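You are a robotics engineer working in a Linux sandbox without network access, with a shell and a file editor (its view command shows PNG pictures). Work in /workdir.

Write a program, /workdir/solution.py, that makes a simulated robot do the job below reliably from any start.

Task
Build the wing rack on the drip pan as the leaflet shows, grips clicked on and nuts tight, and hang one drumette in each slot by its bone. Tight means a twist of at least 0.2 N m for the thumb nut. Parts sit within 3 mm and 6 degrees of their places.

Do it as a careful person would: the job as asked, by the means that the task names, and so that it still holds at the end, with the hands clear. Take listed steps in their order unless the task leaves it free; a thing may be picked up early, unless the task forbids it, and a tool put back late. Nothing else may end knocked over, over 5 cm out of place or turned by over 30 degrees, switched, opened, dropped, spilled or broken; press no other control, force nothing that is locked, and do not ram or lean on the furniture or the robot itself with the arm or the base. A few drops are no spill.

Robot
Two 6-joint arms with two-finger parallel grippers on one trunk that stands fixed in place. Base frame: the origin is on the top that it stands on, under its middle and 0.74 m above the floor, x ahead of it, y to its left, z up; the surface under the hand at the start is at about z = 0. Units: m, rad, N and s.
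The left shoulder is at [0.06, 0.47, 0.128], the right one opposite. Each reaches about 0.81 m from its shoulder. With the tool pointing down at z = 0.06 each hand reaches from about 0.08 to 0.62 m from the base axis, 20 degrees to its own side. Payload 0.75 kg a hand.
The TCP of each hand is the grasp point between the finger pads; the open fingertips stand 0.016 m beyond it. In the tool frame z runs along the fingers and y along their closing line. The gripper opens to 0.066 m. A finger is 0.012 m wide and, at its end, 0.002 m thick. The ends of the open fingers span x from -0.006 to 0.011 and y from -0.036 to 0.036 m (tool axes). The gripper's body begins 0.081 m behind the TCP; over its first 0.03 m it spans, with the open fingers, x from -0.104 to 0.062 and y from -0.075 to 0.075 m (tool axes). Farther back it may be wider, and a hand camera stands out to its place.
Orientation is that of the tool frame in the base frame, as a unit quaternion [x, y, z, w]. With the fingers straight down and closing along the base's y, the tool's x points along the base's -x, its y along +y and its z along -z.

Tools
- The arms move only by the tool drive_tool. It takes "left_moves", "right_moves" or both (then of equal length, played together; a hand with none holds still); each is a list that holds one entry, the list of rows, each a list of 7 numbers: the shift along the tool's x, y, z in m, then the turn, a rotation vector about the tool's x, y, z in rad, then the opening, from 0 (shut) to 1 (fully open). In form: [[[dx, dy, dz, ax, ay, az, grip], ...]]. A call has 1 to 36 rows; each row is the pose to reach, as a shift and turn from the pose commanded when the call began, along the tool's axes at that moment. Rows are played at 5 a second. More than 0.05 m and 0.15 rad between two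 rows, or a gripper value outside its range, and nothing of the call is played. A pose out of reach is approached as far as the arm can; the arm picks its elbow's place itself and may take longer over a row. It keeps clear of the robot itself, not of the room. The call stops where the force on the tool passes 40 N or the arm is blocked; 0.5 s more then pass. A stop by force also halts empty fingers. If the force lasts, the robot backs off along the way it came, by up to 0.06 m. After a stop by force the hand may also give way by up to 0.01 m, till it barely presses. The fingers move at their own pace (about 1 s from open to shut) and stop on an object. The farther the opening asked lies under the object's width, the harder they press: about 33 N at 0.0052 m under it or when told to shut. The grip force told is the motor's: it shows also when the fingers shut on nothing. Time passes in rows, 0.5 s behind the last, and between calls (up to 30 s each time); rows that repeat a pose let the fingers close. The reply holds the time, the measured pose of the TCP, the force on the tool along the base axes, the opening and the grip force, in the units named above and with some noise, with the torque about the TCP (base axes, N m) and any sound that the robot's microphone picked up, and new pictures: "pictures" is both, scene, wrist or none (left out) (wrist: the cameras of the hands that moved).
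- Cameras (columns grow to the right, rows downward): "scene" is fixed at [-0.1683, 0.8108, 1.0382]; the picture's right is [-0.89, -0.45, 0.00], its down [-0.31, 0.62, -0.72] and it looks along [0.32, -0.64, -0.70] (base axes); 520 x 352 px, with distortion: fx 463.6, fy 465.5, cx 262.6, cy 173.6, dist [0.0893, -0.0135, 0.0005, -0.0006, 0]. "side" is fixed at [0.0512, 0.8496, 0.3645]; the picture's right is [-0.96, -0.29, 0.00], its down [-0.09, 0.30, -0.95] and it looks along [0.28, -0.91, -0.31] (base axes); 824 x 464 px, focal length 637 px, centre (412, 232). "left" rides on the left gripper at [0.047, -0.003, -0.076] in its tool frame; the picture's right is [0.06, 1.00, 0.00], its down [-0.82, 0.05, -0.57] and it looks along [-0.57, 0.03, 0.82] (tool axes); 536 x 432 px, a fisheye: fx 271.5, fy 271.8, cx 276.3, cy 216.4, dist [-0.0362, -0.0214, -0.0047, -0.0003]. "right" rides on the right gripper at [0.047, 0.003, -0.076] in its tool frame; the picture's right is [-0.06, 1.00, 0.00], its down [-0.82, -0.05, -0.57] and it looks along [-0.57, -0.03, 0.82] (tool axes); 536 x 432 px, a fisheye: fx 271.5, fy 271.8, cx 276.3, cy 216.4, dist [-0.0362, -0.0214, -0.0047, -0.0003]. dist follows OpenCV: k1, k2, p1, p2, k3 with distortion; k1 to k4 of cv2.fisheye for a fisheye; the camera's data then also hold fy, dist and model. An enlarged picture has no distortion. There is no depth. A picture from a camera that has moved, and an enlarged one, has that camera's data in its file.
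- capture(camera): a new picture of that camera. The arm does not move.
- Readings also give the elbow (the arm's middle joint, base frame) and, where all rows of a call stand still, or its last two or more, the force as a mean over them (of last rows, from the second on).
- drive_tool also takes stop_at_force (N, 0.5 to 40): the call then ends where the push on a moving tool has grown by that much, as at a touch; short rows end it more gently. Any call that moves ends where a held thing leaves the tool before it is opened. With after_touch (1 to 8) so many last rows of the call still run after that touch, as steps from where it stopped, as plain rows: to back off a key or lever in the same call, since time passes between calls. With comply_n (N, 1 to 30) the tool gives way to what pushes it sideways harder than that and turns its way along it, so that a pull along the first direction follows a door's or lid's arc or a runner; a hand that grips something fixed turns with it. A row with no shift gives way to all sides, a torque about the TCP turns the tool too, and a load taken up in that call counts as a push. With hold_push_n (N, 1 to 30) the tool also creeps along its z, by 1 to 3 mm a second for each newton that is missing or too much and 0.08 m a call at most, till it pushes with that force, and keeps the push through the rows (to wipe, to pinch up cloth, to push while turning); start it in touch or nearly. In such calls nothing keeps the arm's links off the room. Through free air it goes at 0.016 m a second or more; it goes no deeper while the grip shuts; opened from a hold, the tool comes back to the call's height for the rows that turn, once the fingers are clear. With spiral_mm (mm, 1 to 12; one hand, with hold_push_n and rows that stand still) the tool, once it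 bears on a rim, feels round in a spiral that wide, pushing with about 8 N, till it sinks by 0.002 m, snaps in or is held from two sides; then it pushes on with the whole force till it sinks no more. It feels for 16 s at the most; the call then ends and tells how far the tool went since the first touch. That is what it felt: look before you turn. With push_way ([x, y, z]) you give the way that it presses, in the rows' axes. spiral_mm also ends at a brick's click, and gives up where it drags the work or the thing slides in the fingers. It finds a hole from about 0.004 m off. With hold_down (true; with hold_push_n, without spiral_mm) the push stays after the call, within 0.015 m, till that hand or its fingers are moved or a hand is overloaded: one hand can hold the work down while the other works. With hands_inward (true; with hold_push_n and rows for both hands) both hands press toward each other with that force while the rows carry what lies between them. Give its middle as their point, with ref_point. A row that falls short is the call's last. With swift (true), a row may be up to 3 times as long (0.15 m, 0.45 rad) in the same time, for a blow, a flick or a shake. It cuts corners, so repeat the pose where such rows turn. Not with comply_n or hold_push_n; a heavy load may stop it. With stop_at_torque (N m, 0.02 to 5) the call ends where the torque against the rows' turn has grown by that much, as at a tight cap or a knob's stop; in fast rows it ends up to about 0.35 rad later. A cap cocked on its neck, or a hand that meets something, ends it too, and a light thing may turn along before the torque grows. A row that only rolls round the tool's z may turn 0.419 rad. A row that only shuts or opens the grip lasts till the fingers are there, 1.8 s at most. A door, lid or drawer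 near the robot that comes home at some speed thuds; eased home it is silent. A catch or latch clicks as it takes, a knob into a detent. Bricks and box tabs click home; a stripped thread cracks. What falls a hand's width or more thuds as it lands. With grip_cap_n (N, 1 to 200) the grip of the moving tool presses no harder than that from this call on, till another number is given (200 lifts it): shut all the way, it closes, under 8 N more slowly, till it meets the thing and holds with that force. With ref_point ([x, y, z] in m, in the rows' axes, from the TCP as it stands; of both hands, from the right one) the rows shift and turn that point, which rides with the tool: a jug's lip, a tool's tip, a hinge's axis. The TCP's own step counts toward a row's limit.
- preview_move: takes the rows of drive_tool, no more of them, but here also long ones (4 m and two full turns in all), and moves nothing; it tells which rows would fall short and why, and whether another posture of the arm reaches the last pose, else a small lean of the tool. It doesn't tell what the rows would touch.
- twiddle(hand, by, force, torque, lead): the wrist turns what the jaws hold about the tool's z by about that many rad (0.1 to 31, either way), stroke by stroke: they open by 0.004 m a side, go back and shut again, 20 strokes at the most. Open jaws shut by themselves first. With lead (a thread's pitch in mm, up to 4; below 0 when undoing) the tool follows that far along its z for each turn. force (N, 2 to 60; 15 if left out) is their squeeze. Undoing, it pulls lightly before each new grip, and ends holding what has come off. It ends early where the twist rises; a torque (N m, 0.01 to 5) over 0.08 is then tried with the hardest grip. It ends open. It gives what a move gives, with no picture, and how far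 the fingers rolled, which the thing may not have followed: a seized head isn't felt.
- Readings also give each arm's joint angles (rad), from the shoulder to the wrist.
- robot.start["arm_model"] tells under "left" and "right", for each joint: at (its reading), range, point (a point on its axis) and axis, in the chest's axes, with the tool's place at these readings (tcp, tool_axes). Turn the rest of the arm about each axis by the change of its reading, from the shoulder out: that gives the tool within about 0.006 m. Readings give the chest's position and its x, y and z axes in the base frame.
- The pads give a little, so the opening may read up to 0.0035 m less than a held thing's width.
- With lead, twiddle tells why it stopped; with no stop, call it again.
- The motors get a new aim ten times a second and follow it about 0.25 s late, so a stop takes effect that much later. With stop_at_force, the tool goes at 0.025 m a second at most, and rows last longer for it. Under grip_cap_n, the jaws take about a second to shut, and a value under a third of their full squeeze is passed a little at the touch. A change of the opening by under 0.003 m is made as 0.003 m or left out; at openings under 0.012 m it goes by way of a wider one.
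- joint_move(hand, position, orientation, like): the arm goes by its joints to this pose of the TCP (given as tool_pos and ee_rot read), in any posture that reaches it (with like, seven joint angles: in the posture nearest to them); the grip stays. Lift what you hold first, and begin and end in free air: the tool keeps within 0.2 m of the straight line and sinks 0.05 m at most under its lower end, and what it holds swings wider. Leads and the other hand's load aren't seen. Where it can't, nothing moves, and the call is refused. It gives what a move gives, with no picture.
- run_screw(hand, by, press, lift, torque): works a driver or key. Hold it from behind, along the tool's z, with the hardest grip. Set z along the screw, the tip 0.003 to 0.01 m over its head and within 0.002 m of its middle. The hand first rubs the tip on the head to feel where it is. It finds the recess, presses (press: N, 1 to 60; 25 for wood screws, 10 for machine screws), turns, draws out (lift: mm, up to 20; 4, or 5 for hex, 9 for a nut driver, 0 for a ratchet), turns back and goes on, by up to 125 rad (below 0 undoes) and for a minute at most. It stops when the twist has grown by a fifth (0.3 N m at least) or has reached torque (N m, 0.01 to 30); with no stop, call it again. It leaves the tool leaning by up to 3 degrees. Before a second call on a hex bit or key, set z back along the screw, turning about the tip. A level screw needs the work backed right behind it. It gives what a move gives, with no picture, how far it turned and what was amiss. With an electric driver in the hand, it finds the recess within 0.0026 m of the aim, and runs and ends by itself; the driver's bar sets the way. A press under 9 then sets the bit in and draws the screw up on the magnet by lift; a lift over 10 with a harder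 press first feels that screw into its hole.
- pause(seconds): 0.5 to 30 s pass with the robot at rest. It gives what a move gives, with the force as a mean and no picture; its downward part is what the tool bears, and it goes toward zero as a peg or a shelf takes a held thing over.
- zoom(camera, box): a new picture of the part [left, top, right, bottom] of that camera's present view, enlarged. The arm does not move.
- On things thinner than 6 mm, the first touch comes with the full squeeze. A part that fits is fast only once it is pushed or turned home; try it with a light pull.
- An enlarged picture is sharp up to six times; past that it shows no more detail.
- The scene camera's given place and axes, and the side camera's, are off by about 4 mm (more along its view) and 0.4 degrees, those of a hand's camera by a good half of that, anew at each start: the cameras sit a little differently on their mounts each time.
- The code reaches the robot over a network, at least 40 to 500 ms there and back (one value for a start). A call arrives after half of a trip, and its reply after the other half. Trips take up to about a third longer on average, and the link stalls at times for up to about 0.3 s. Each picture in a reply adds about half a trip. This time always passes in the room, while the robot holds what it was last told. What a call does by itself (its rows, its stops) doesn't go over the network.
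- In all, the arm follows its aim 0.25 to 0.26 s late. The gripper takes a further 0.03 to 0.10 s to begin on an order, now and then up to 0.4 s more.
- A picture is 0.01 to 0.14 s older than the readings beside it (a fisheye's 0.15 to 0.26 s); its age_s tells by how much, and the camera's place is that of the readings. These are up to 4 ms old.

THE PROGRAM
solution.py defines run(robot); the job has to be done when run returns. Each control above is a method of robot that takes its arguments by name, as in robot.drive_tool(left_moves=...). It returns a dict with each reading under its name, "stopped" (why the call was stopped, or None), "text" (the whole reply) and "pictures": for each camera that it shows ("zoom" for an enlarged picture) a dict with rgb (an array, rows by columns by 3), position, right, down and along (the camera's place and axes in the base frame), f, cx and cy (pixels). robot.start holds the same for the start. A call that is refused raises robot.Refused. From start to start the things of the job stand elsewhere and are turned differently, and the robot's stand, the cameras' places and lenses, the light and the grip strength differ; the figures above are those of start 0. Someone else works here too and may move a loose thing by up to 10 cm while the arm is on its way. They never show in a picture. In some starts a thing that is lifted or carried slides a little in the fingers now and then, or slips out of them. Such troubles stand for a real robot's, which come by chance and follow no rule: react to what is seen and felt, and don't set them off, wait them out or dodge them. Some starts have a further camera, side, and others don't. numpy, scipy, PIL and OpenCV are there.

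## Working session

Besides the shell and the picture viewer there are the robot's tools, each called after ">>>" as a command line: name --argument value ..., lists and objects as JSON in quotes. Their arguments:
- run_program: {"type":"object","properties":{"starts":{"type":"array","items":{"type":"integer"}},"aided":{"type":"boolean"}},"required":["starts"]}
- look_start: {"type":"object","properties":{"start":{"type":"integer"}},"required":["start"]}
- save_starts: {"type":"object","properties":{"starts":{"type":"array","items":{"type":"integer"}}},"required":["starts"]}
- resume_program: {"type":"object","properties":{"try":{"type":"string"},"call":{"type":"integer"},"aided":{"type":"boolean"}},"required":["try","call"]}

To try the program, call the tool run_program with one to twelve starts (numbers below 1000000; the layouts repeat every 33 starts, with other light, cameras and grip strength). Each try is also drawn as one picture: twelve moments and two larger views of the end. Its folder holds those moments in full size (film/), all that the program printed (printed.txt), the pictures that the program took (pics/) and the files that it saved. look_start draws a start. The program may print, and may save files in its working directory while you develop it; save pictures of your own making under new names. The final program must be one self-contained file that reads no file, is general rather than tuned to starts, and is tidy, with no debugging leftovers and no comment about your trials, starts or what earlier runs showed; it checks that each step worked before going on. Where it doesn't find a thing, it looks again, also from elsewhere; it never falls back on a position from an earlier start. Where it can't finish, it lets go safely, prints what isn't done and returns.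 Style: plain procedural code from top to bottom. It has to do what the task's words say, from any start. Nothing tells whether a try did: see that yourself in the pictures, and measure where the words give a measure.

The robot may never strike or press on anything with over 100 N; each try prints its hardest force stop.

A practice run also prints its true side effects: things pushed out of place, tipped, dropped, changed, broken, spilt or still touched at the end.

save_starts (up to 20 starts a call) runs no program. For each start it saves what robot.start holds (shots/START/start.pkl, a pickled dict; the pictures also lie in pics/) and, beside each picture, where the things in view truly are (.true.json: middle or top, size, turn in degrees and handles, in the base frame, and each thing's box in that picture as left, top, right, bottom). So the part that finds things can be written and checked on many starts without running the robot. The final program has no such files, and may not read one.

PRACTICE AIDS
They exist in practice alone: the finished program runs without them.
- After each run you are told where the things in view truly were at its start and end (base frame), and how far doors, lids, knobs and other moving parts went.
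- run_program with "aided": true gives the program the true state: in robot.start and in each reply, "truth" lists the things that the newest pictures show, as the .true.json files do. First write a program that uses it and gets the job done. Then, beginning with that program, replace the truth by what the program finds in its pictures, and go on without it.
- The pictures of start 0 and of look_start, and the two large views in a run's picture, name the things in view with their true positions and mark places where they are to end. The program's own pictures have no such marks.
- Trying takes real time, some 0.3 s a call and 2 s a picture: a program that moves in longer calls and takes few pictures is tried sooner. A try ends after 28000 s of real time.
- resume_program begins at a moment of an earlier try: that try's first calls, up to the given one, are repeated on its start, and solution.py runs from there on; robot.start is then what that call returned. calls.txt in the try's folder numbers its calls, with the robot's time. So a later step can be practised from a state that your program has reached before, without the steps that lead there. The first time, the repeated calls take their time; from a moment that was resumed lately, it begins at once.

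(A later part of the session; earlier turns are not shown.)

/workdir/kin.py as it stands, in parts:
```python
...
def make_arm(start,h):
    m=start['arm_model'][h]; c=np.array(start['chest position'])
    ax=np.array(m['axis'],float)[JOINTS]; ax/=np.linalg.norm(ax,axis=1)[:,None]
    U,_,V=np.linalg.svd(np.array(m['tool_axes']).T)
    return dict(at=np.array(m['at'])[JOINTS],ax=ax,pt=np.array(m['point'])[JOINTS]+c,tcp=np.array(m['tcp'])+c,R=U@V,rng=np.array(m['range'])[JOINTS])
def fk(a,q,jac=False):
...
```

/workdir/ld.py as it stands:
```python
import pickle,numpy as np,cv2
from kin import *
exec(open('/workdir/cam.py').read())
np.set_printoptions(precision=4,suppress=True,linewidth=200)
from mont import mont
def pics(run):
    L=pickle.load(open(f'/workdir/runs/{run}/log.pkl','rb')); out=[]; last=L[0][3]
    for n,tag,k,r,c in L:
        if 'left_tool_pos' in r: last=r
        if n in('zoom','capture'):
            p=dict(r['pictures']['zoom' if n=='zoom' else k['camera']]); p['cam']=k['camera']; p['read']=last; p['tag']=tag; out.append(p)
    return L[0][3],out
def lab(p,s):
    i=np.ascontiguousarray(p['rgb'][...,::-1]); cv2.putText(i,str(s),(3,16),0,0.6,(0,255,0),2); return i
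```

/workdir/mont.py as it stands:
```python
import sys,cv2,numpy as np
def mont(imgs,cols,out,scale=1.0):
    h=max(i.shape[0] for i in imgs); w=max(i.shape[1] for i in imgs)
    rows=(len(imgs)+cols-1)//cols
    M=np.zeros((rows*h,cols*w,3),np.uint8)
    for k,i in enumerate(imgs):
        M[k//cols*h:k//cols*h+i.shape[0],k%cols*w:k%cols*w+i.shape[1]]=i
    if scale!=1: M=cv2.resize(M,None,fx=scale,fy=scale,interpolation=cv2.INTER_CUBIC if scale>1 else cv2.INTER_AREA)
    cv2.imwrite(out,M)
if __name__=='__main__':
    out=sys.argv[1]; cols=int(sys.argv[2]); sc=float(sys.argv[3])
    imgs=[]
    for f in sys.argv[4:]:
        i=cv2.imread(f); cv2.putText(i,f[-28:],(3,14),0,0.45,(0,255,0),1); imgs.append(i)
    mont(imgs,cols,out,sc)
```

View /workdir/v/a.png

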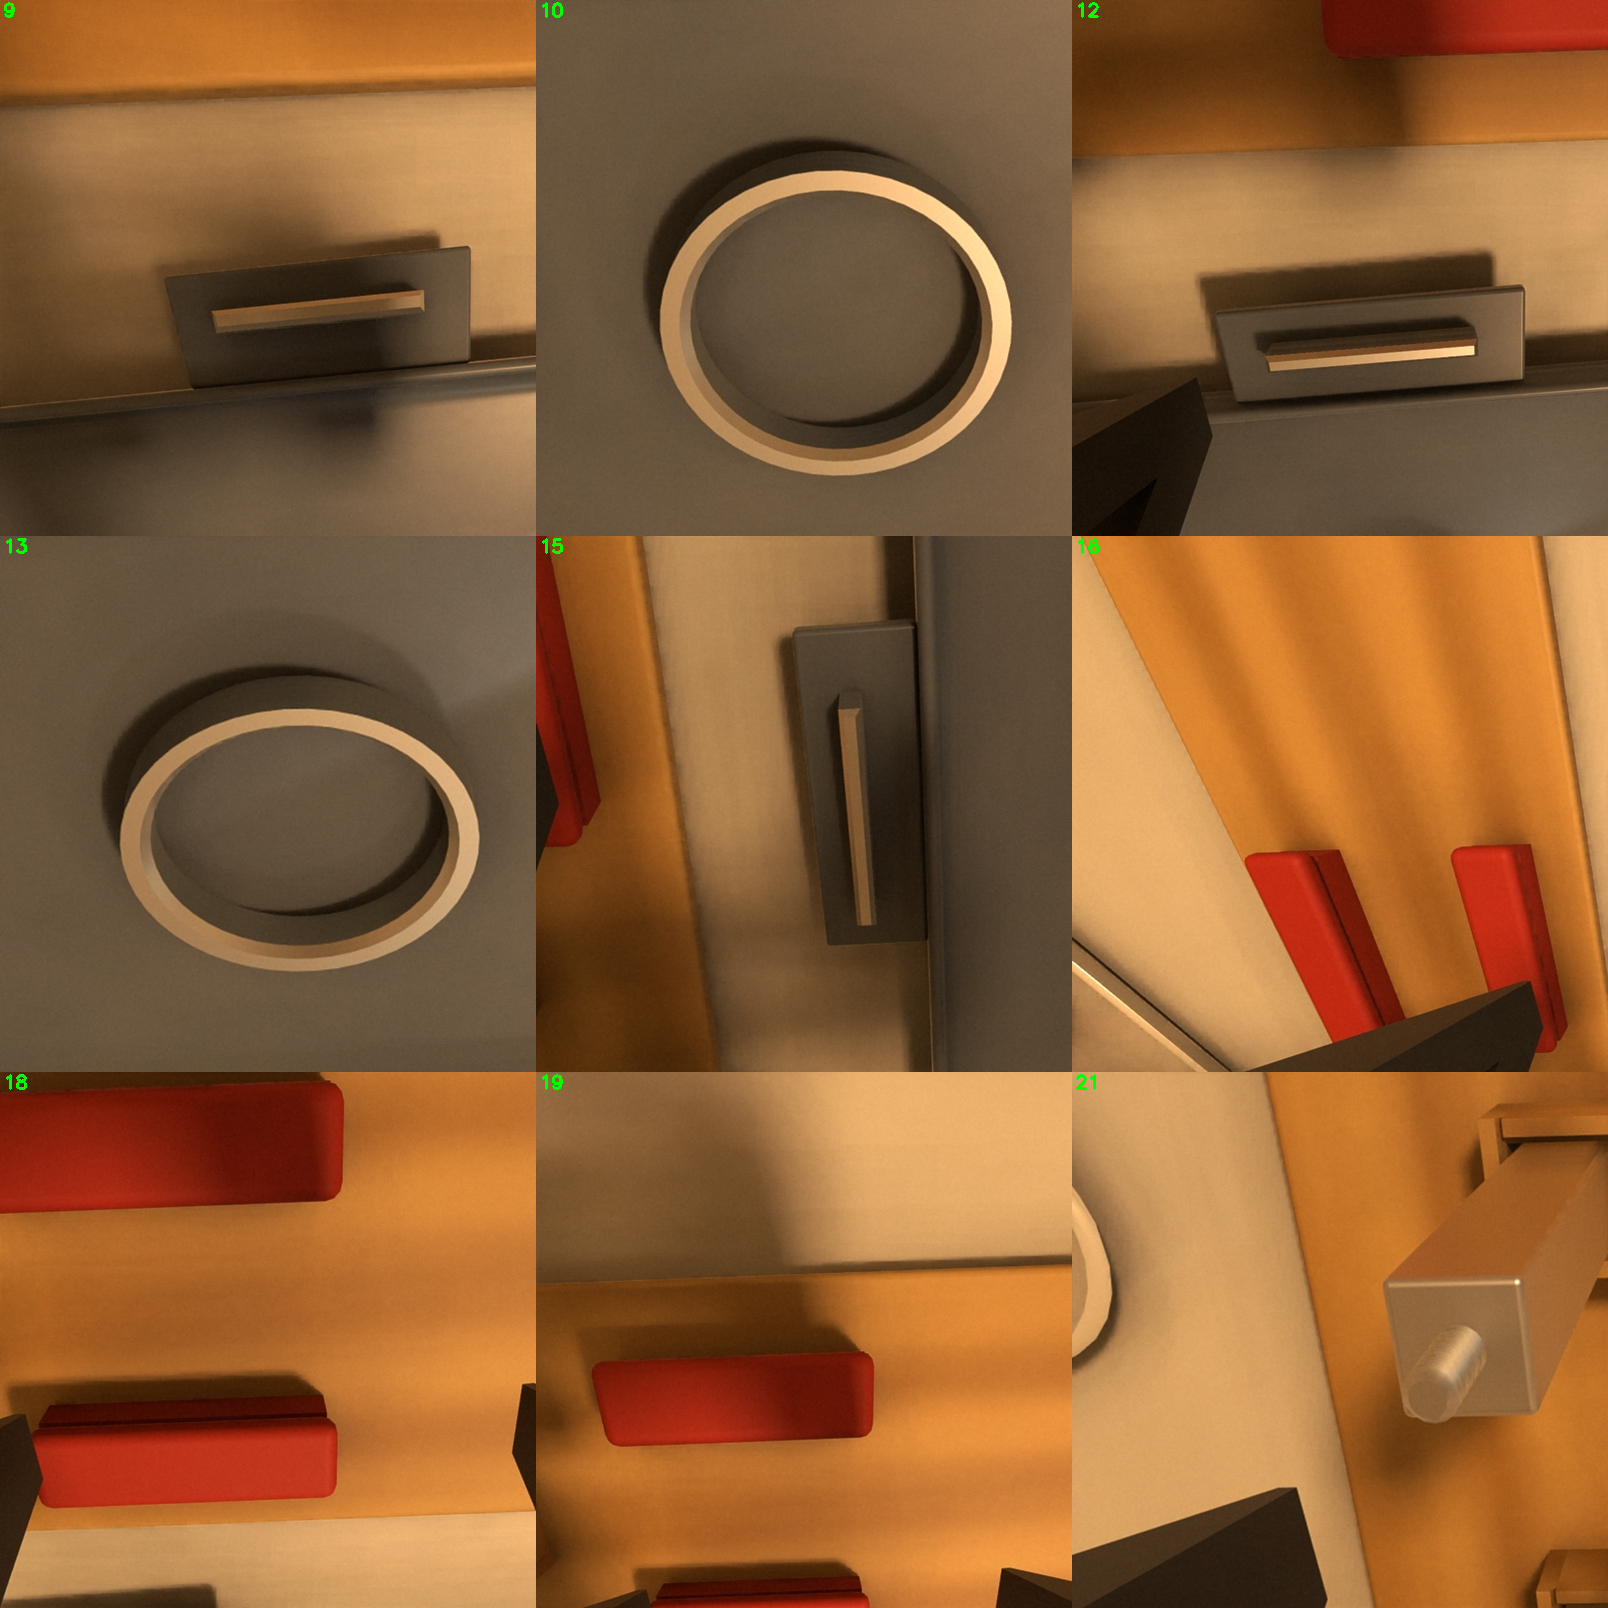

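View /workdir/v/b.png

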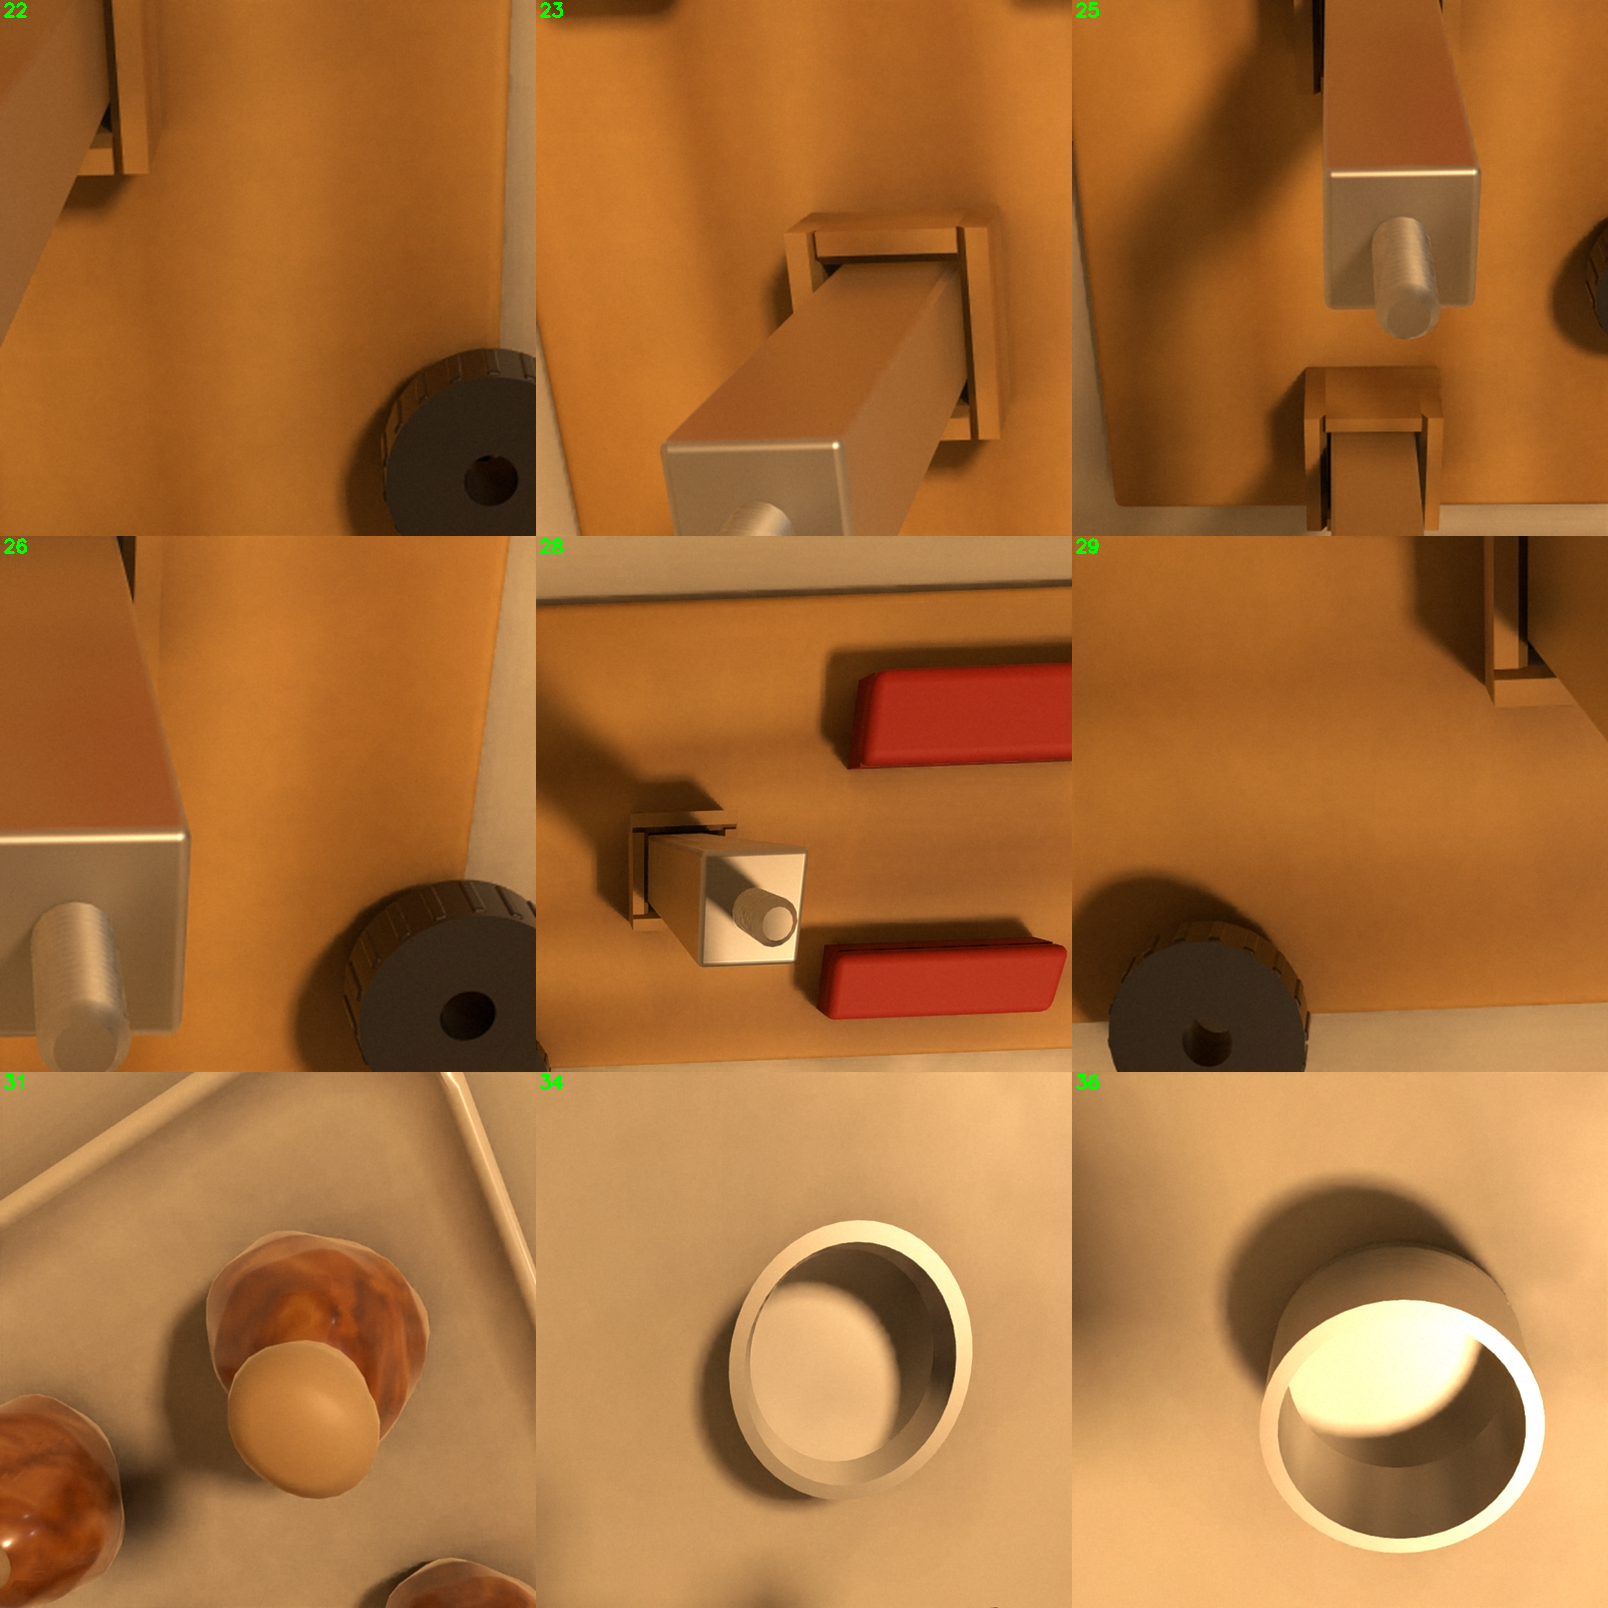

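View /workdir/v/c.png

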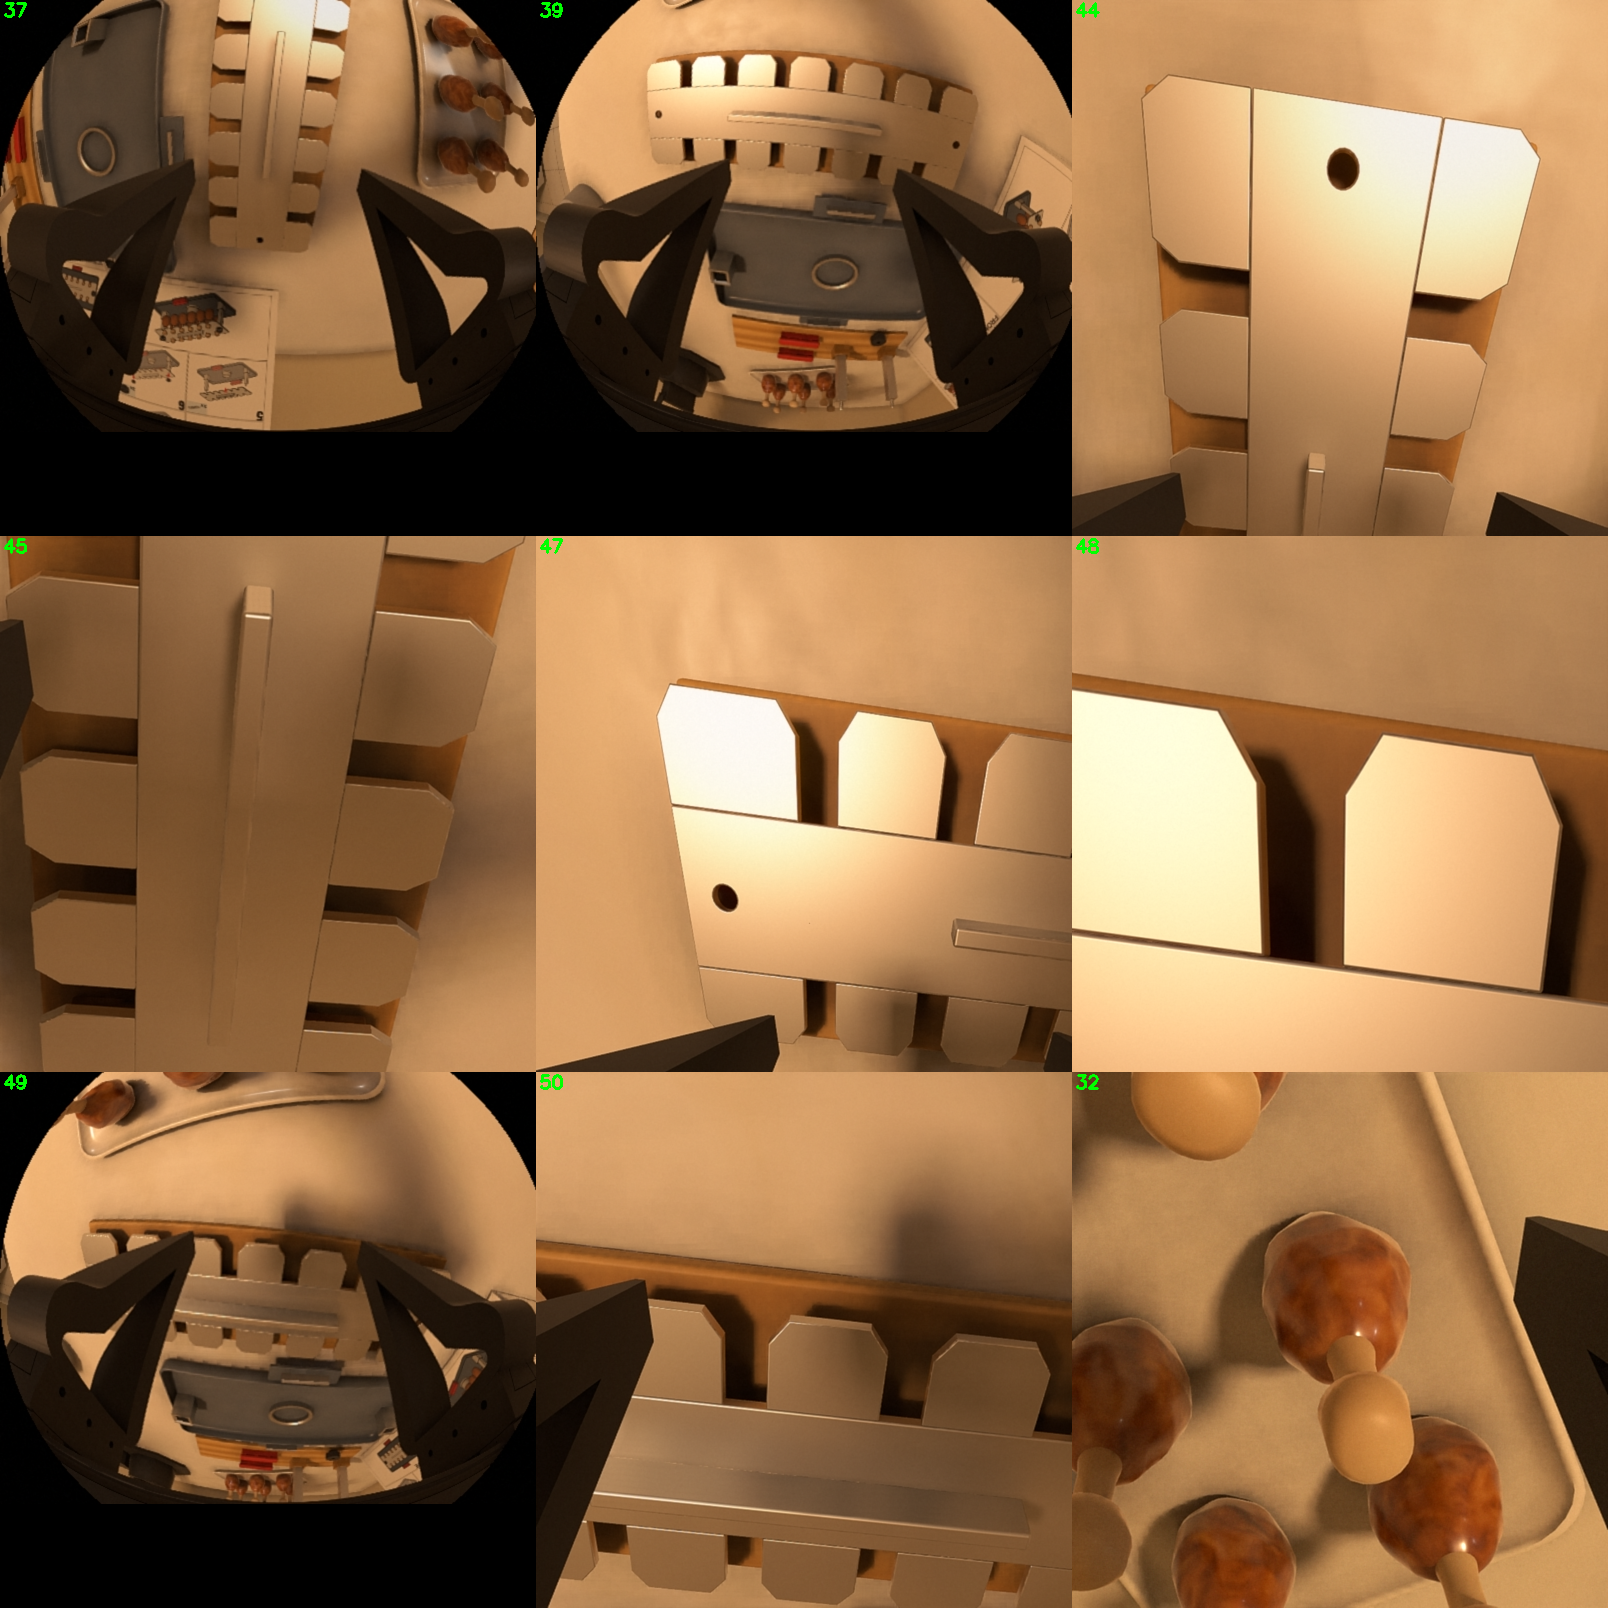

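View /workdir/runs/003_start0/z_leaf.png

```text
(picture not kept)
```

```bash
cd /workdir; cat > t4.py <<'E'
from ld import *
import sys
C=pickle.load(open('cal.pkl','rb'))
G=np.array([0,0,-9.81])
def grav(a,q):
    p,R,J,A,P=fk(a,q,True)
    sh,el,wr=P[1],P[2],p-0.2*R[:,2]
    ms=[(1,.79,sh+(el-sh)*.7),(2,.32,el+(wr-el)*.35),(3,.41,el+(wr-el)*.85),(4,.71,wr+.09*R[:,2]+0*R[:,0]),(5,.1,p-0.09*R[:,2]+.06*R[:,0])]
    return np.array([sum(A[j]@np.cross(c-P[j],m*G) for k,m,c in ms if k>=j) for j in range(6)])
def design(a,q,t,Rc,feats):
    p,R,J,A,P=fk(a,q,True); Jc=np.vstack([np.cross(A,t-P).T,A.T]); tau=grav(a,q)
    cols=[Jc,np.block([[R,np.zeros((3,3))],[np.zeros((3,3)),R]])]; sg=[[.03]*6,[.003]*3+[.005]*3]; nm=[f'o{j}' for j in range(6)]+['mx','my','mz','rx','ry','rz']
    def sk(v): return np.array([[0,-v[2],v[1]],[v[2],0,-v[0]],[-v[1],v[0],0]])
    cols.append(np.block([[np.eye(3),-sk(t-[.373,0,0])[:,2:]],[np.zeros((3,3)),np.eye(3)[:,2:]]])); sg.append([.001,.001,.0003,.02]); nm+=['px','py','pz','pyaw']
    if 'c' in feats: cols.append((Jc*tau)[:,1:]); sg.append([.01,.01,.05,.05,.05]); nm+=[f'c{j}' for j in range(1,6)]
    if 'b' in feats: cols.append((Jc*np.tanh(tau/.03))[:,1:]); sg.append([.01]*5); nm+=[f'b{j}' for j in range(1,6)]
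    if 'g' in feats: cols.append(Jc*(q-a['at'])); sg.append([.01]*6); nm+=[f'g{j}' for j in range(6)]
    if 'B' in feats: cols.append(np.block([[np.eye(3),-sk(t-P[0])],[np.zeros((3,3)),np.eye(3)]])); sg.append([.003]*3+[.01]*3); nm+=['Bx','By','Bz','Brx','Bry','Brz']
    return np.hstack(cols),np.concatenate(sg),nm
if __name__=='__main__':
  for feats in ['','c','cb','cg','cB','cbgB']:
    print('==',feats)
    for run,(am,ch,D) in C.items():
        for h in('right','left'):
            a=make_arm({'arm_model':am,'chest position':ch},h); d=[x for x in D if x[0]==h]
            X=[design(a,x[1],*x[3],feats) for x in d]; sg=X[0][1]; nm=X[0][2]; A=np.array([x[0] for x in X]); y=np.array([x[4] for x in d])
            s=np.r_[[.0005]*3,[.002]*3]; w=np.ones(len(d))
            for it in range(10):
                Aw=(A/s[:,None]*w[:,None,None]).reshape(-1,len(sg)); yw=(y/s*w[:,None]).ravel()
                th=np.linalg.solve(Aw.T@Aw+np.diag(1/sg**2),Aw.T@yw); r=y-A@th; w=1/np.sqrt(1+((r/s)**2).mean(1))
            print(run,h,'med res mm',np.median(np.abs(r[:,:3]),0)*1000,'deg',np.degrees(np.median(np.abs(r[:,3:]),0)))
            if feats in('c','cb','cbgB'): print('   ',' '.join(f'{n}={v*1000:.1f}' for n,v in zip(nm,th)))
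E
python3 t4.py
```

```text
== 
007_start0 right med res mm [0.6089 0.5249 0.5375] deg [0.1399 0.0856 0.0747]
007_start0 left med res mm [0.4712 0.7099 0.778 ] deg [0.205  0.0743 0.0694]
007_start4 right med res mm [0.9123 0.7322 1.1913] deg [0.2076 0.1351 0.1253]
007_start4 left med res mm [0.5401 0.6622 0.6037] deg [0.1482 0.1512 0.0551]
== c
007_start0 right med res mm [0.6274 0.5134 0.5735] deg [0.1413 0.1079 0.0785]
    o0=-10.7 o1=0.5 o2=-19.1 o3=-0.7 o4=40.0 o5=20.7 mx=0.0 my=0.6 mz=0.3 rx=1.5 ry=-0.3 rz=0.5 px=1.4 py=1.9 pz=0.2 pyaw=12.1 c1=-0.1 c2=4.0 c3=5.1 c4=-4.2 c5=-6.0
007_start0 left med res mm [0.4706 0.7048 0.8397] deg [0.1749 0.0675 0.0667]
    o0=-16.9 o1=4.6 o2=-4.2 o3=23.1 o4=25.4 o5=31.8 mx=2.4 my=-0.2 mz=-4.2 rx=-0.2 ry=-0.8 rz=-0.9 px=0.3 py=-0.4 pz=0.2 pyaw=-9.1 c1=-0.2 c2=-0.3 c3=-2.7 c4=-3.2 c5=-3.8
007_start4 right med res mm [0.9362 0.8364 1.5165] deg [0.2087 0.1192 0.1275]
    o0=3.4 o1=0.4 o2=0.1 o3=-12.9 o4=14.6 o5=26.4 mx=1.6 my=0.1 mz=-0.3 rx=-3.7 ry=1.9 rz=0.7 px=0.3 py=0.4 pz=0.2 pyaw=2.9 c1=0.4 c2=-1.4 c3=0.7 c4=6.6 c5=-2.7
007_start4 left med res mm [0.5366 0.6475 0.5967] deg [0.1522 0.1515 0.0561]
    o0=-16.1 o1=-6.7 o2=-0.5 o3=36.5 o4=3.6 o5=23.0 mx=-1.6 my=-0.0 mz=1.3 rx=-2.5 ry=3.5 rz=-0.7 px=-0.0 py=0.1 pz=0.0 pyaw=-4.1 c1=0.1 c2=0.9 c3=-1.3 c4=-0.6 c5=-2.7
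== cb
007_start0 right med res mm [0.6335 0.487  0.585 ] deg [0.1138 0.0937 0.0827]
    o0=-10.7 o1=0.3 o2=-16.4 o3=-0.8 o4=40.4 o5=20.7 mx=0.0 my=0.6 mz=0.4 rx=1.4 ry=-0.6 rz=0.5 px=1.4 py=2.0 pz=0.2 pyaw=12.1 c1=-0.1 c2=3.8 c3=11.9 c4=-13.2 c5=-4.2 b1=0.0 b2=-1.8 b3=-1.1 b4=1.1 b5=-5.6
007_start0 left med res mm [0.4698 0.6984 0.8288] deg [0.1774 0.0688 0.0704]
    o0=-16.9 o1=4.3 o2=-3.9 o3=23.0 o4=25.5 o5=31.5 mx=2.4 my=-0.2 mz=-4.2 rx=-0.2 ry=-0.6 rz=-0.9 px=0.3 py=-0.3 pz=0.2 pyaw=-8.9 c1=-0.2 c2=-0.4 c3=-8.5 c4=-5.5 c5=-2.5 b1=0.5 b2=-0.4 b3=0.9 b4=0.3 b5=-3.4
007_start4 right med res mm [0.8897 0.7951 1.4916] deg [0.2007 0.1366 0.1264]
    o0=3.4 o1=0.6 o2=1.5 o3=-12.9 o4=14.3 o5=26.4 mx=1.6 my=0.1 mz=-0.3 rx=-3.8 ry=2.0 rz=0.7 px=0.3 py=0.4 pz=0.2 pyaw=3.0 c1=0.4 c2=-1.9 c3=-1.1 c4=19.6 c5=-2.1 b1=0.1 b2=0.2 b3=0.3 b4=-1.5 b5=-2.9
007_start4 left med res mm [0.5689 0.6527 0.5975] deg [0.1346 0.1478 0.0556]
    o0=-16.1 o1=-5.9 o2=-1.6 o3=36.5 o4=3.4 o5=23.0 mx=-1.6 my=-0.0 mz=1.3 rx=-2.5 ry=3.5 rz=-0.7 px=-0.0 py=0.1 pz=0.0 pyaw=-4.1 c1=0.1 c2=1.2 c3=-2.7 c4=12.3 c5=-1.8 b1=-0.7 b2=-0.2 b3=0.2 b4=-1.5 b5=-2.4
== cg
007_start0 right med res mm [0.5097 0.4974 0.6204] deg [0.1274 0.1053 0.086 ]
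007_start0 left med res mm [0.4249 0.6848 0.7673] deg [0.1706 0.0751 0.0749]
007_start4 right med res mm [0.9655 0.7961 1.5194] deg [0.1894 0.1413 0.1418]
007_start4 left med res mm [0.4758 0.6038 0.6032] deg [0.1281 0.1464 0.0542]
== cB
007_start0 right med res mm [0.5521 0.5168 0.4475] deg [0.1188 0.084  0.0512]
007_start0 left med res mm [0.4523 0.7185 0.8016] deg [0.175  0.0838 0.056 ]
007_start4 right med res mm [0.8019 0.5574 1.2192] deg [0.2132 0.1561 0.125 ]
007_start4 left med res mm [0.5031 0.5761 0.3691] deg [0.1595 0.0844 0.0607]
== cbgB
007_start0 right med res mm [0.529  0.4933 0.4105] deg [0.1119 0.1109 0.0589]
    o0=-7.4 o1=-2.6 o2=0.9 o3=-5.1 o4=38.8 o5=20.3 mx=0.1 my=0.6 mz=1.5 rx=2.3 ry=-0.8 rz=0.5 px=0.2 py=0.2 pz=0.0 pyaw=8.7 c1=-0.1 c2=-0.4 c3=9.0 c4=-2.5 c5=-1.7 b1=-0.3 b2=0.1 b3=-0.8 b4=0.6 b5=-2.3 g0=1.4 g1=-0.5 g2=0.1 g3=-1.5 g4=0.7 g5=0.1 Bx=1.8 By=1.9 Bz=1.7 Brx=1.1 Bry=5.1 Brz=-0.8
007_start0 left med res mm [0.3634 0.7023 0.7053] deg [0.1622 0.0796 0.0633]
    o0=-14.4 o1=10.4 o2=-5.0 o3=23.2 o4=19.6 o5=30.1 mx=2.6 my=-0.1 mz=-3.1 rx=-0.3 ry=-1.5 rz=-0.9 px=-0.0 py=0.1 pz=0.0 pyaw=-7.7 c1=-0.9 c2=-0.2 c3=-9.3 c4=-13.2 c5=0.5 b1=1.2 b2=-0.6 b3=1.0 b4=0.0 b5=0.6 g0=-2.4 g1=0.3 g2=-1.0 g3=-0.6 g4=-6.4 g5=-0.6 Bx=-0.0 By=1.1 Bz=3.7 Brx=3.4 Bry=1.6 Brz=1.6
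007_start4 right med res mm [0.8918 0.8483 1.1649] deg [0.1563 0.1686 0.1263]
    o0=1.1 o1=-3.2 o2=-1.5 o3=-9.2 o4=11.6 o5=27.2 mx=1.3 my=0.2 mz=2.2 rx=-4.5 ry=0.6 rz=0.8 px=-0.0 py=-0.1 pz=0.0 pyaw=5.0 c1=1.2 c2=-1.5 c3=5.3 c4=19.8 c5=0.1 b1=-0.4 b2=-0.2 b3=-0.3 b4=-1.3 b5=0.1 g0=1.7 g1=-2.6 g2=4.5 g3=-1.5 g4=-4.3 g5=-0.0 Bx=-0.4 By=-0.9 Bz=4.8 Brx=-6.6 Bry=-1.3 Brz=0.1
007_start4 left med res mm [0.4978 0.6482 0.3256] deg [0.1538 0.0664 0.0617]
    o0=-11.9 o1=-3.9 o2=-1.4 o3=31.5 o4=5.8 o5=22.8 mx=-1.7 my=-0.1 mz=2.6 rx=-3.4 ry=4.4 rz=-0.7 px=0.1 py=-0.1 pz=0.0 pyaw=-0.9 c1=0.3 c2=1.6 c3=-3.9 c4=22.2 c5=1.4 b1=-0.4 b2=-0.2 b3=0.3 b4=-1.1 b5=1.9 g0=2.7 g1=1.9 g2=2.7 g3=-3.7 g4=7.3 g5=-0.2 Bx=0.6 By=-0.5 Bz=0.6 Brx=-9.1 Bry=1.0 Brz=1.3
```

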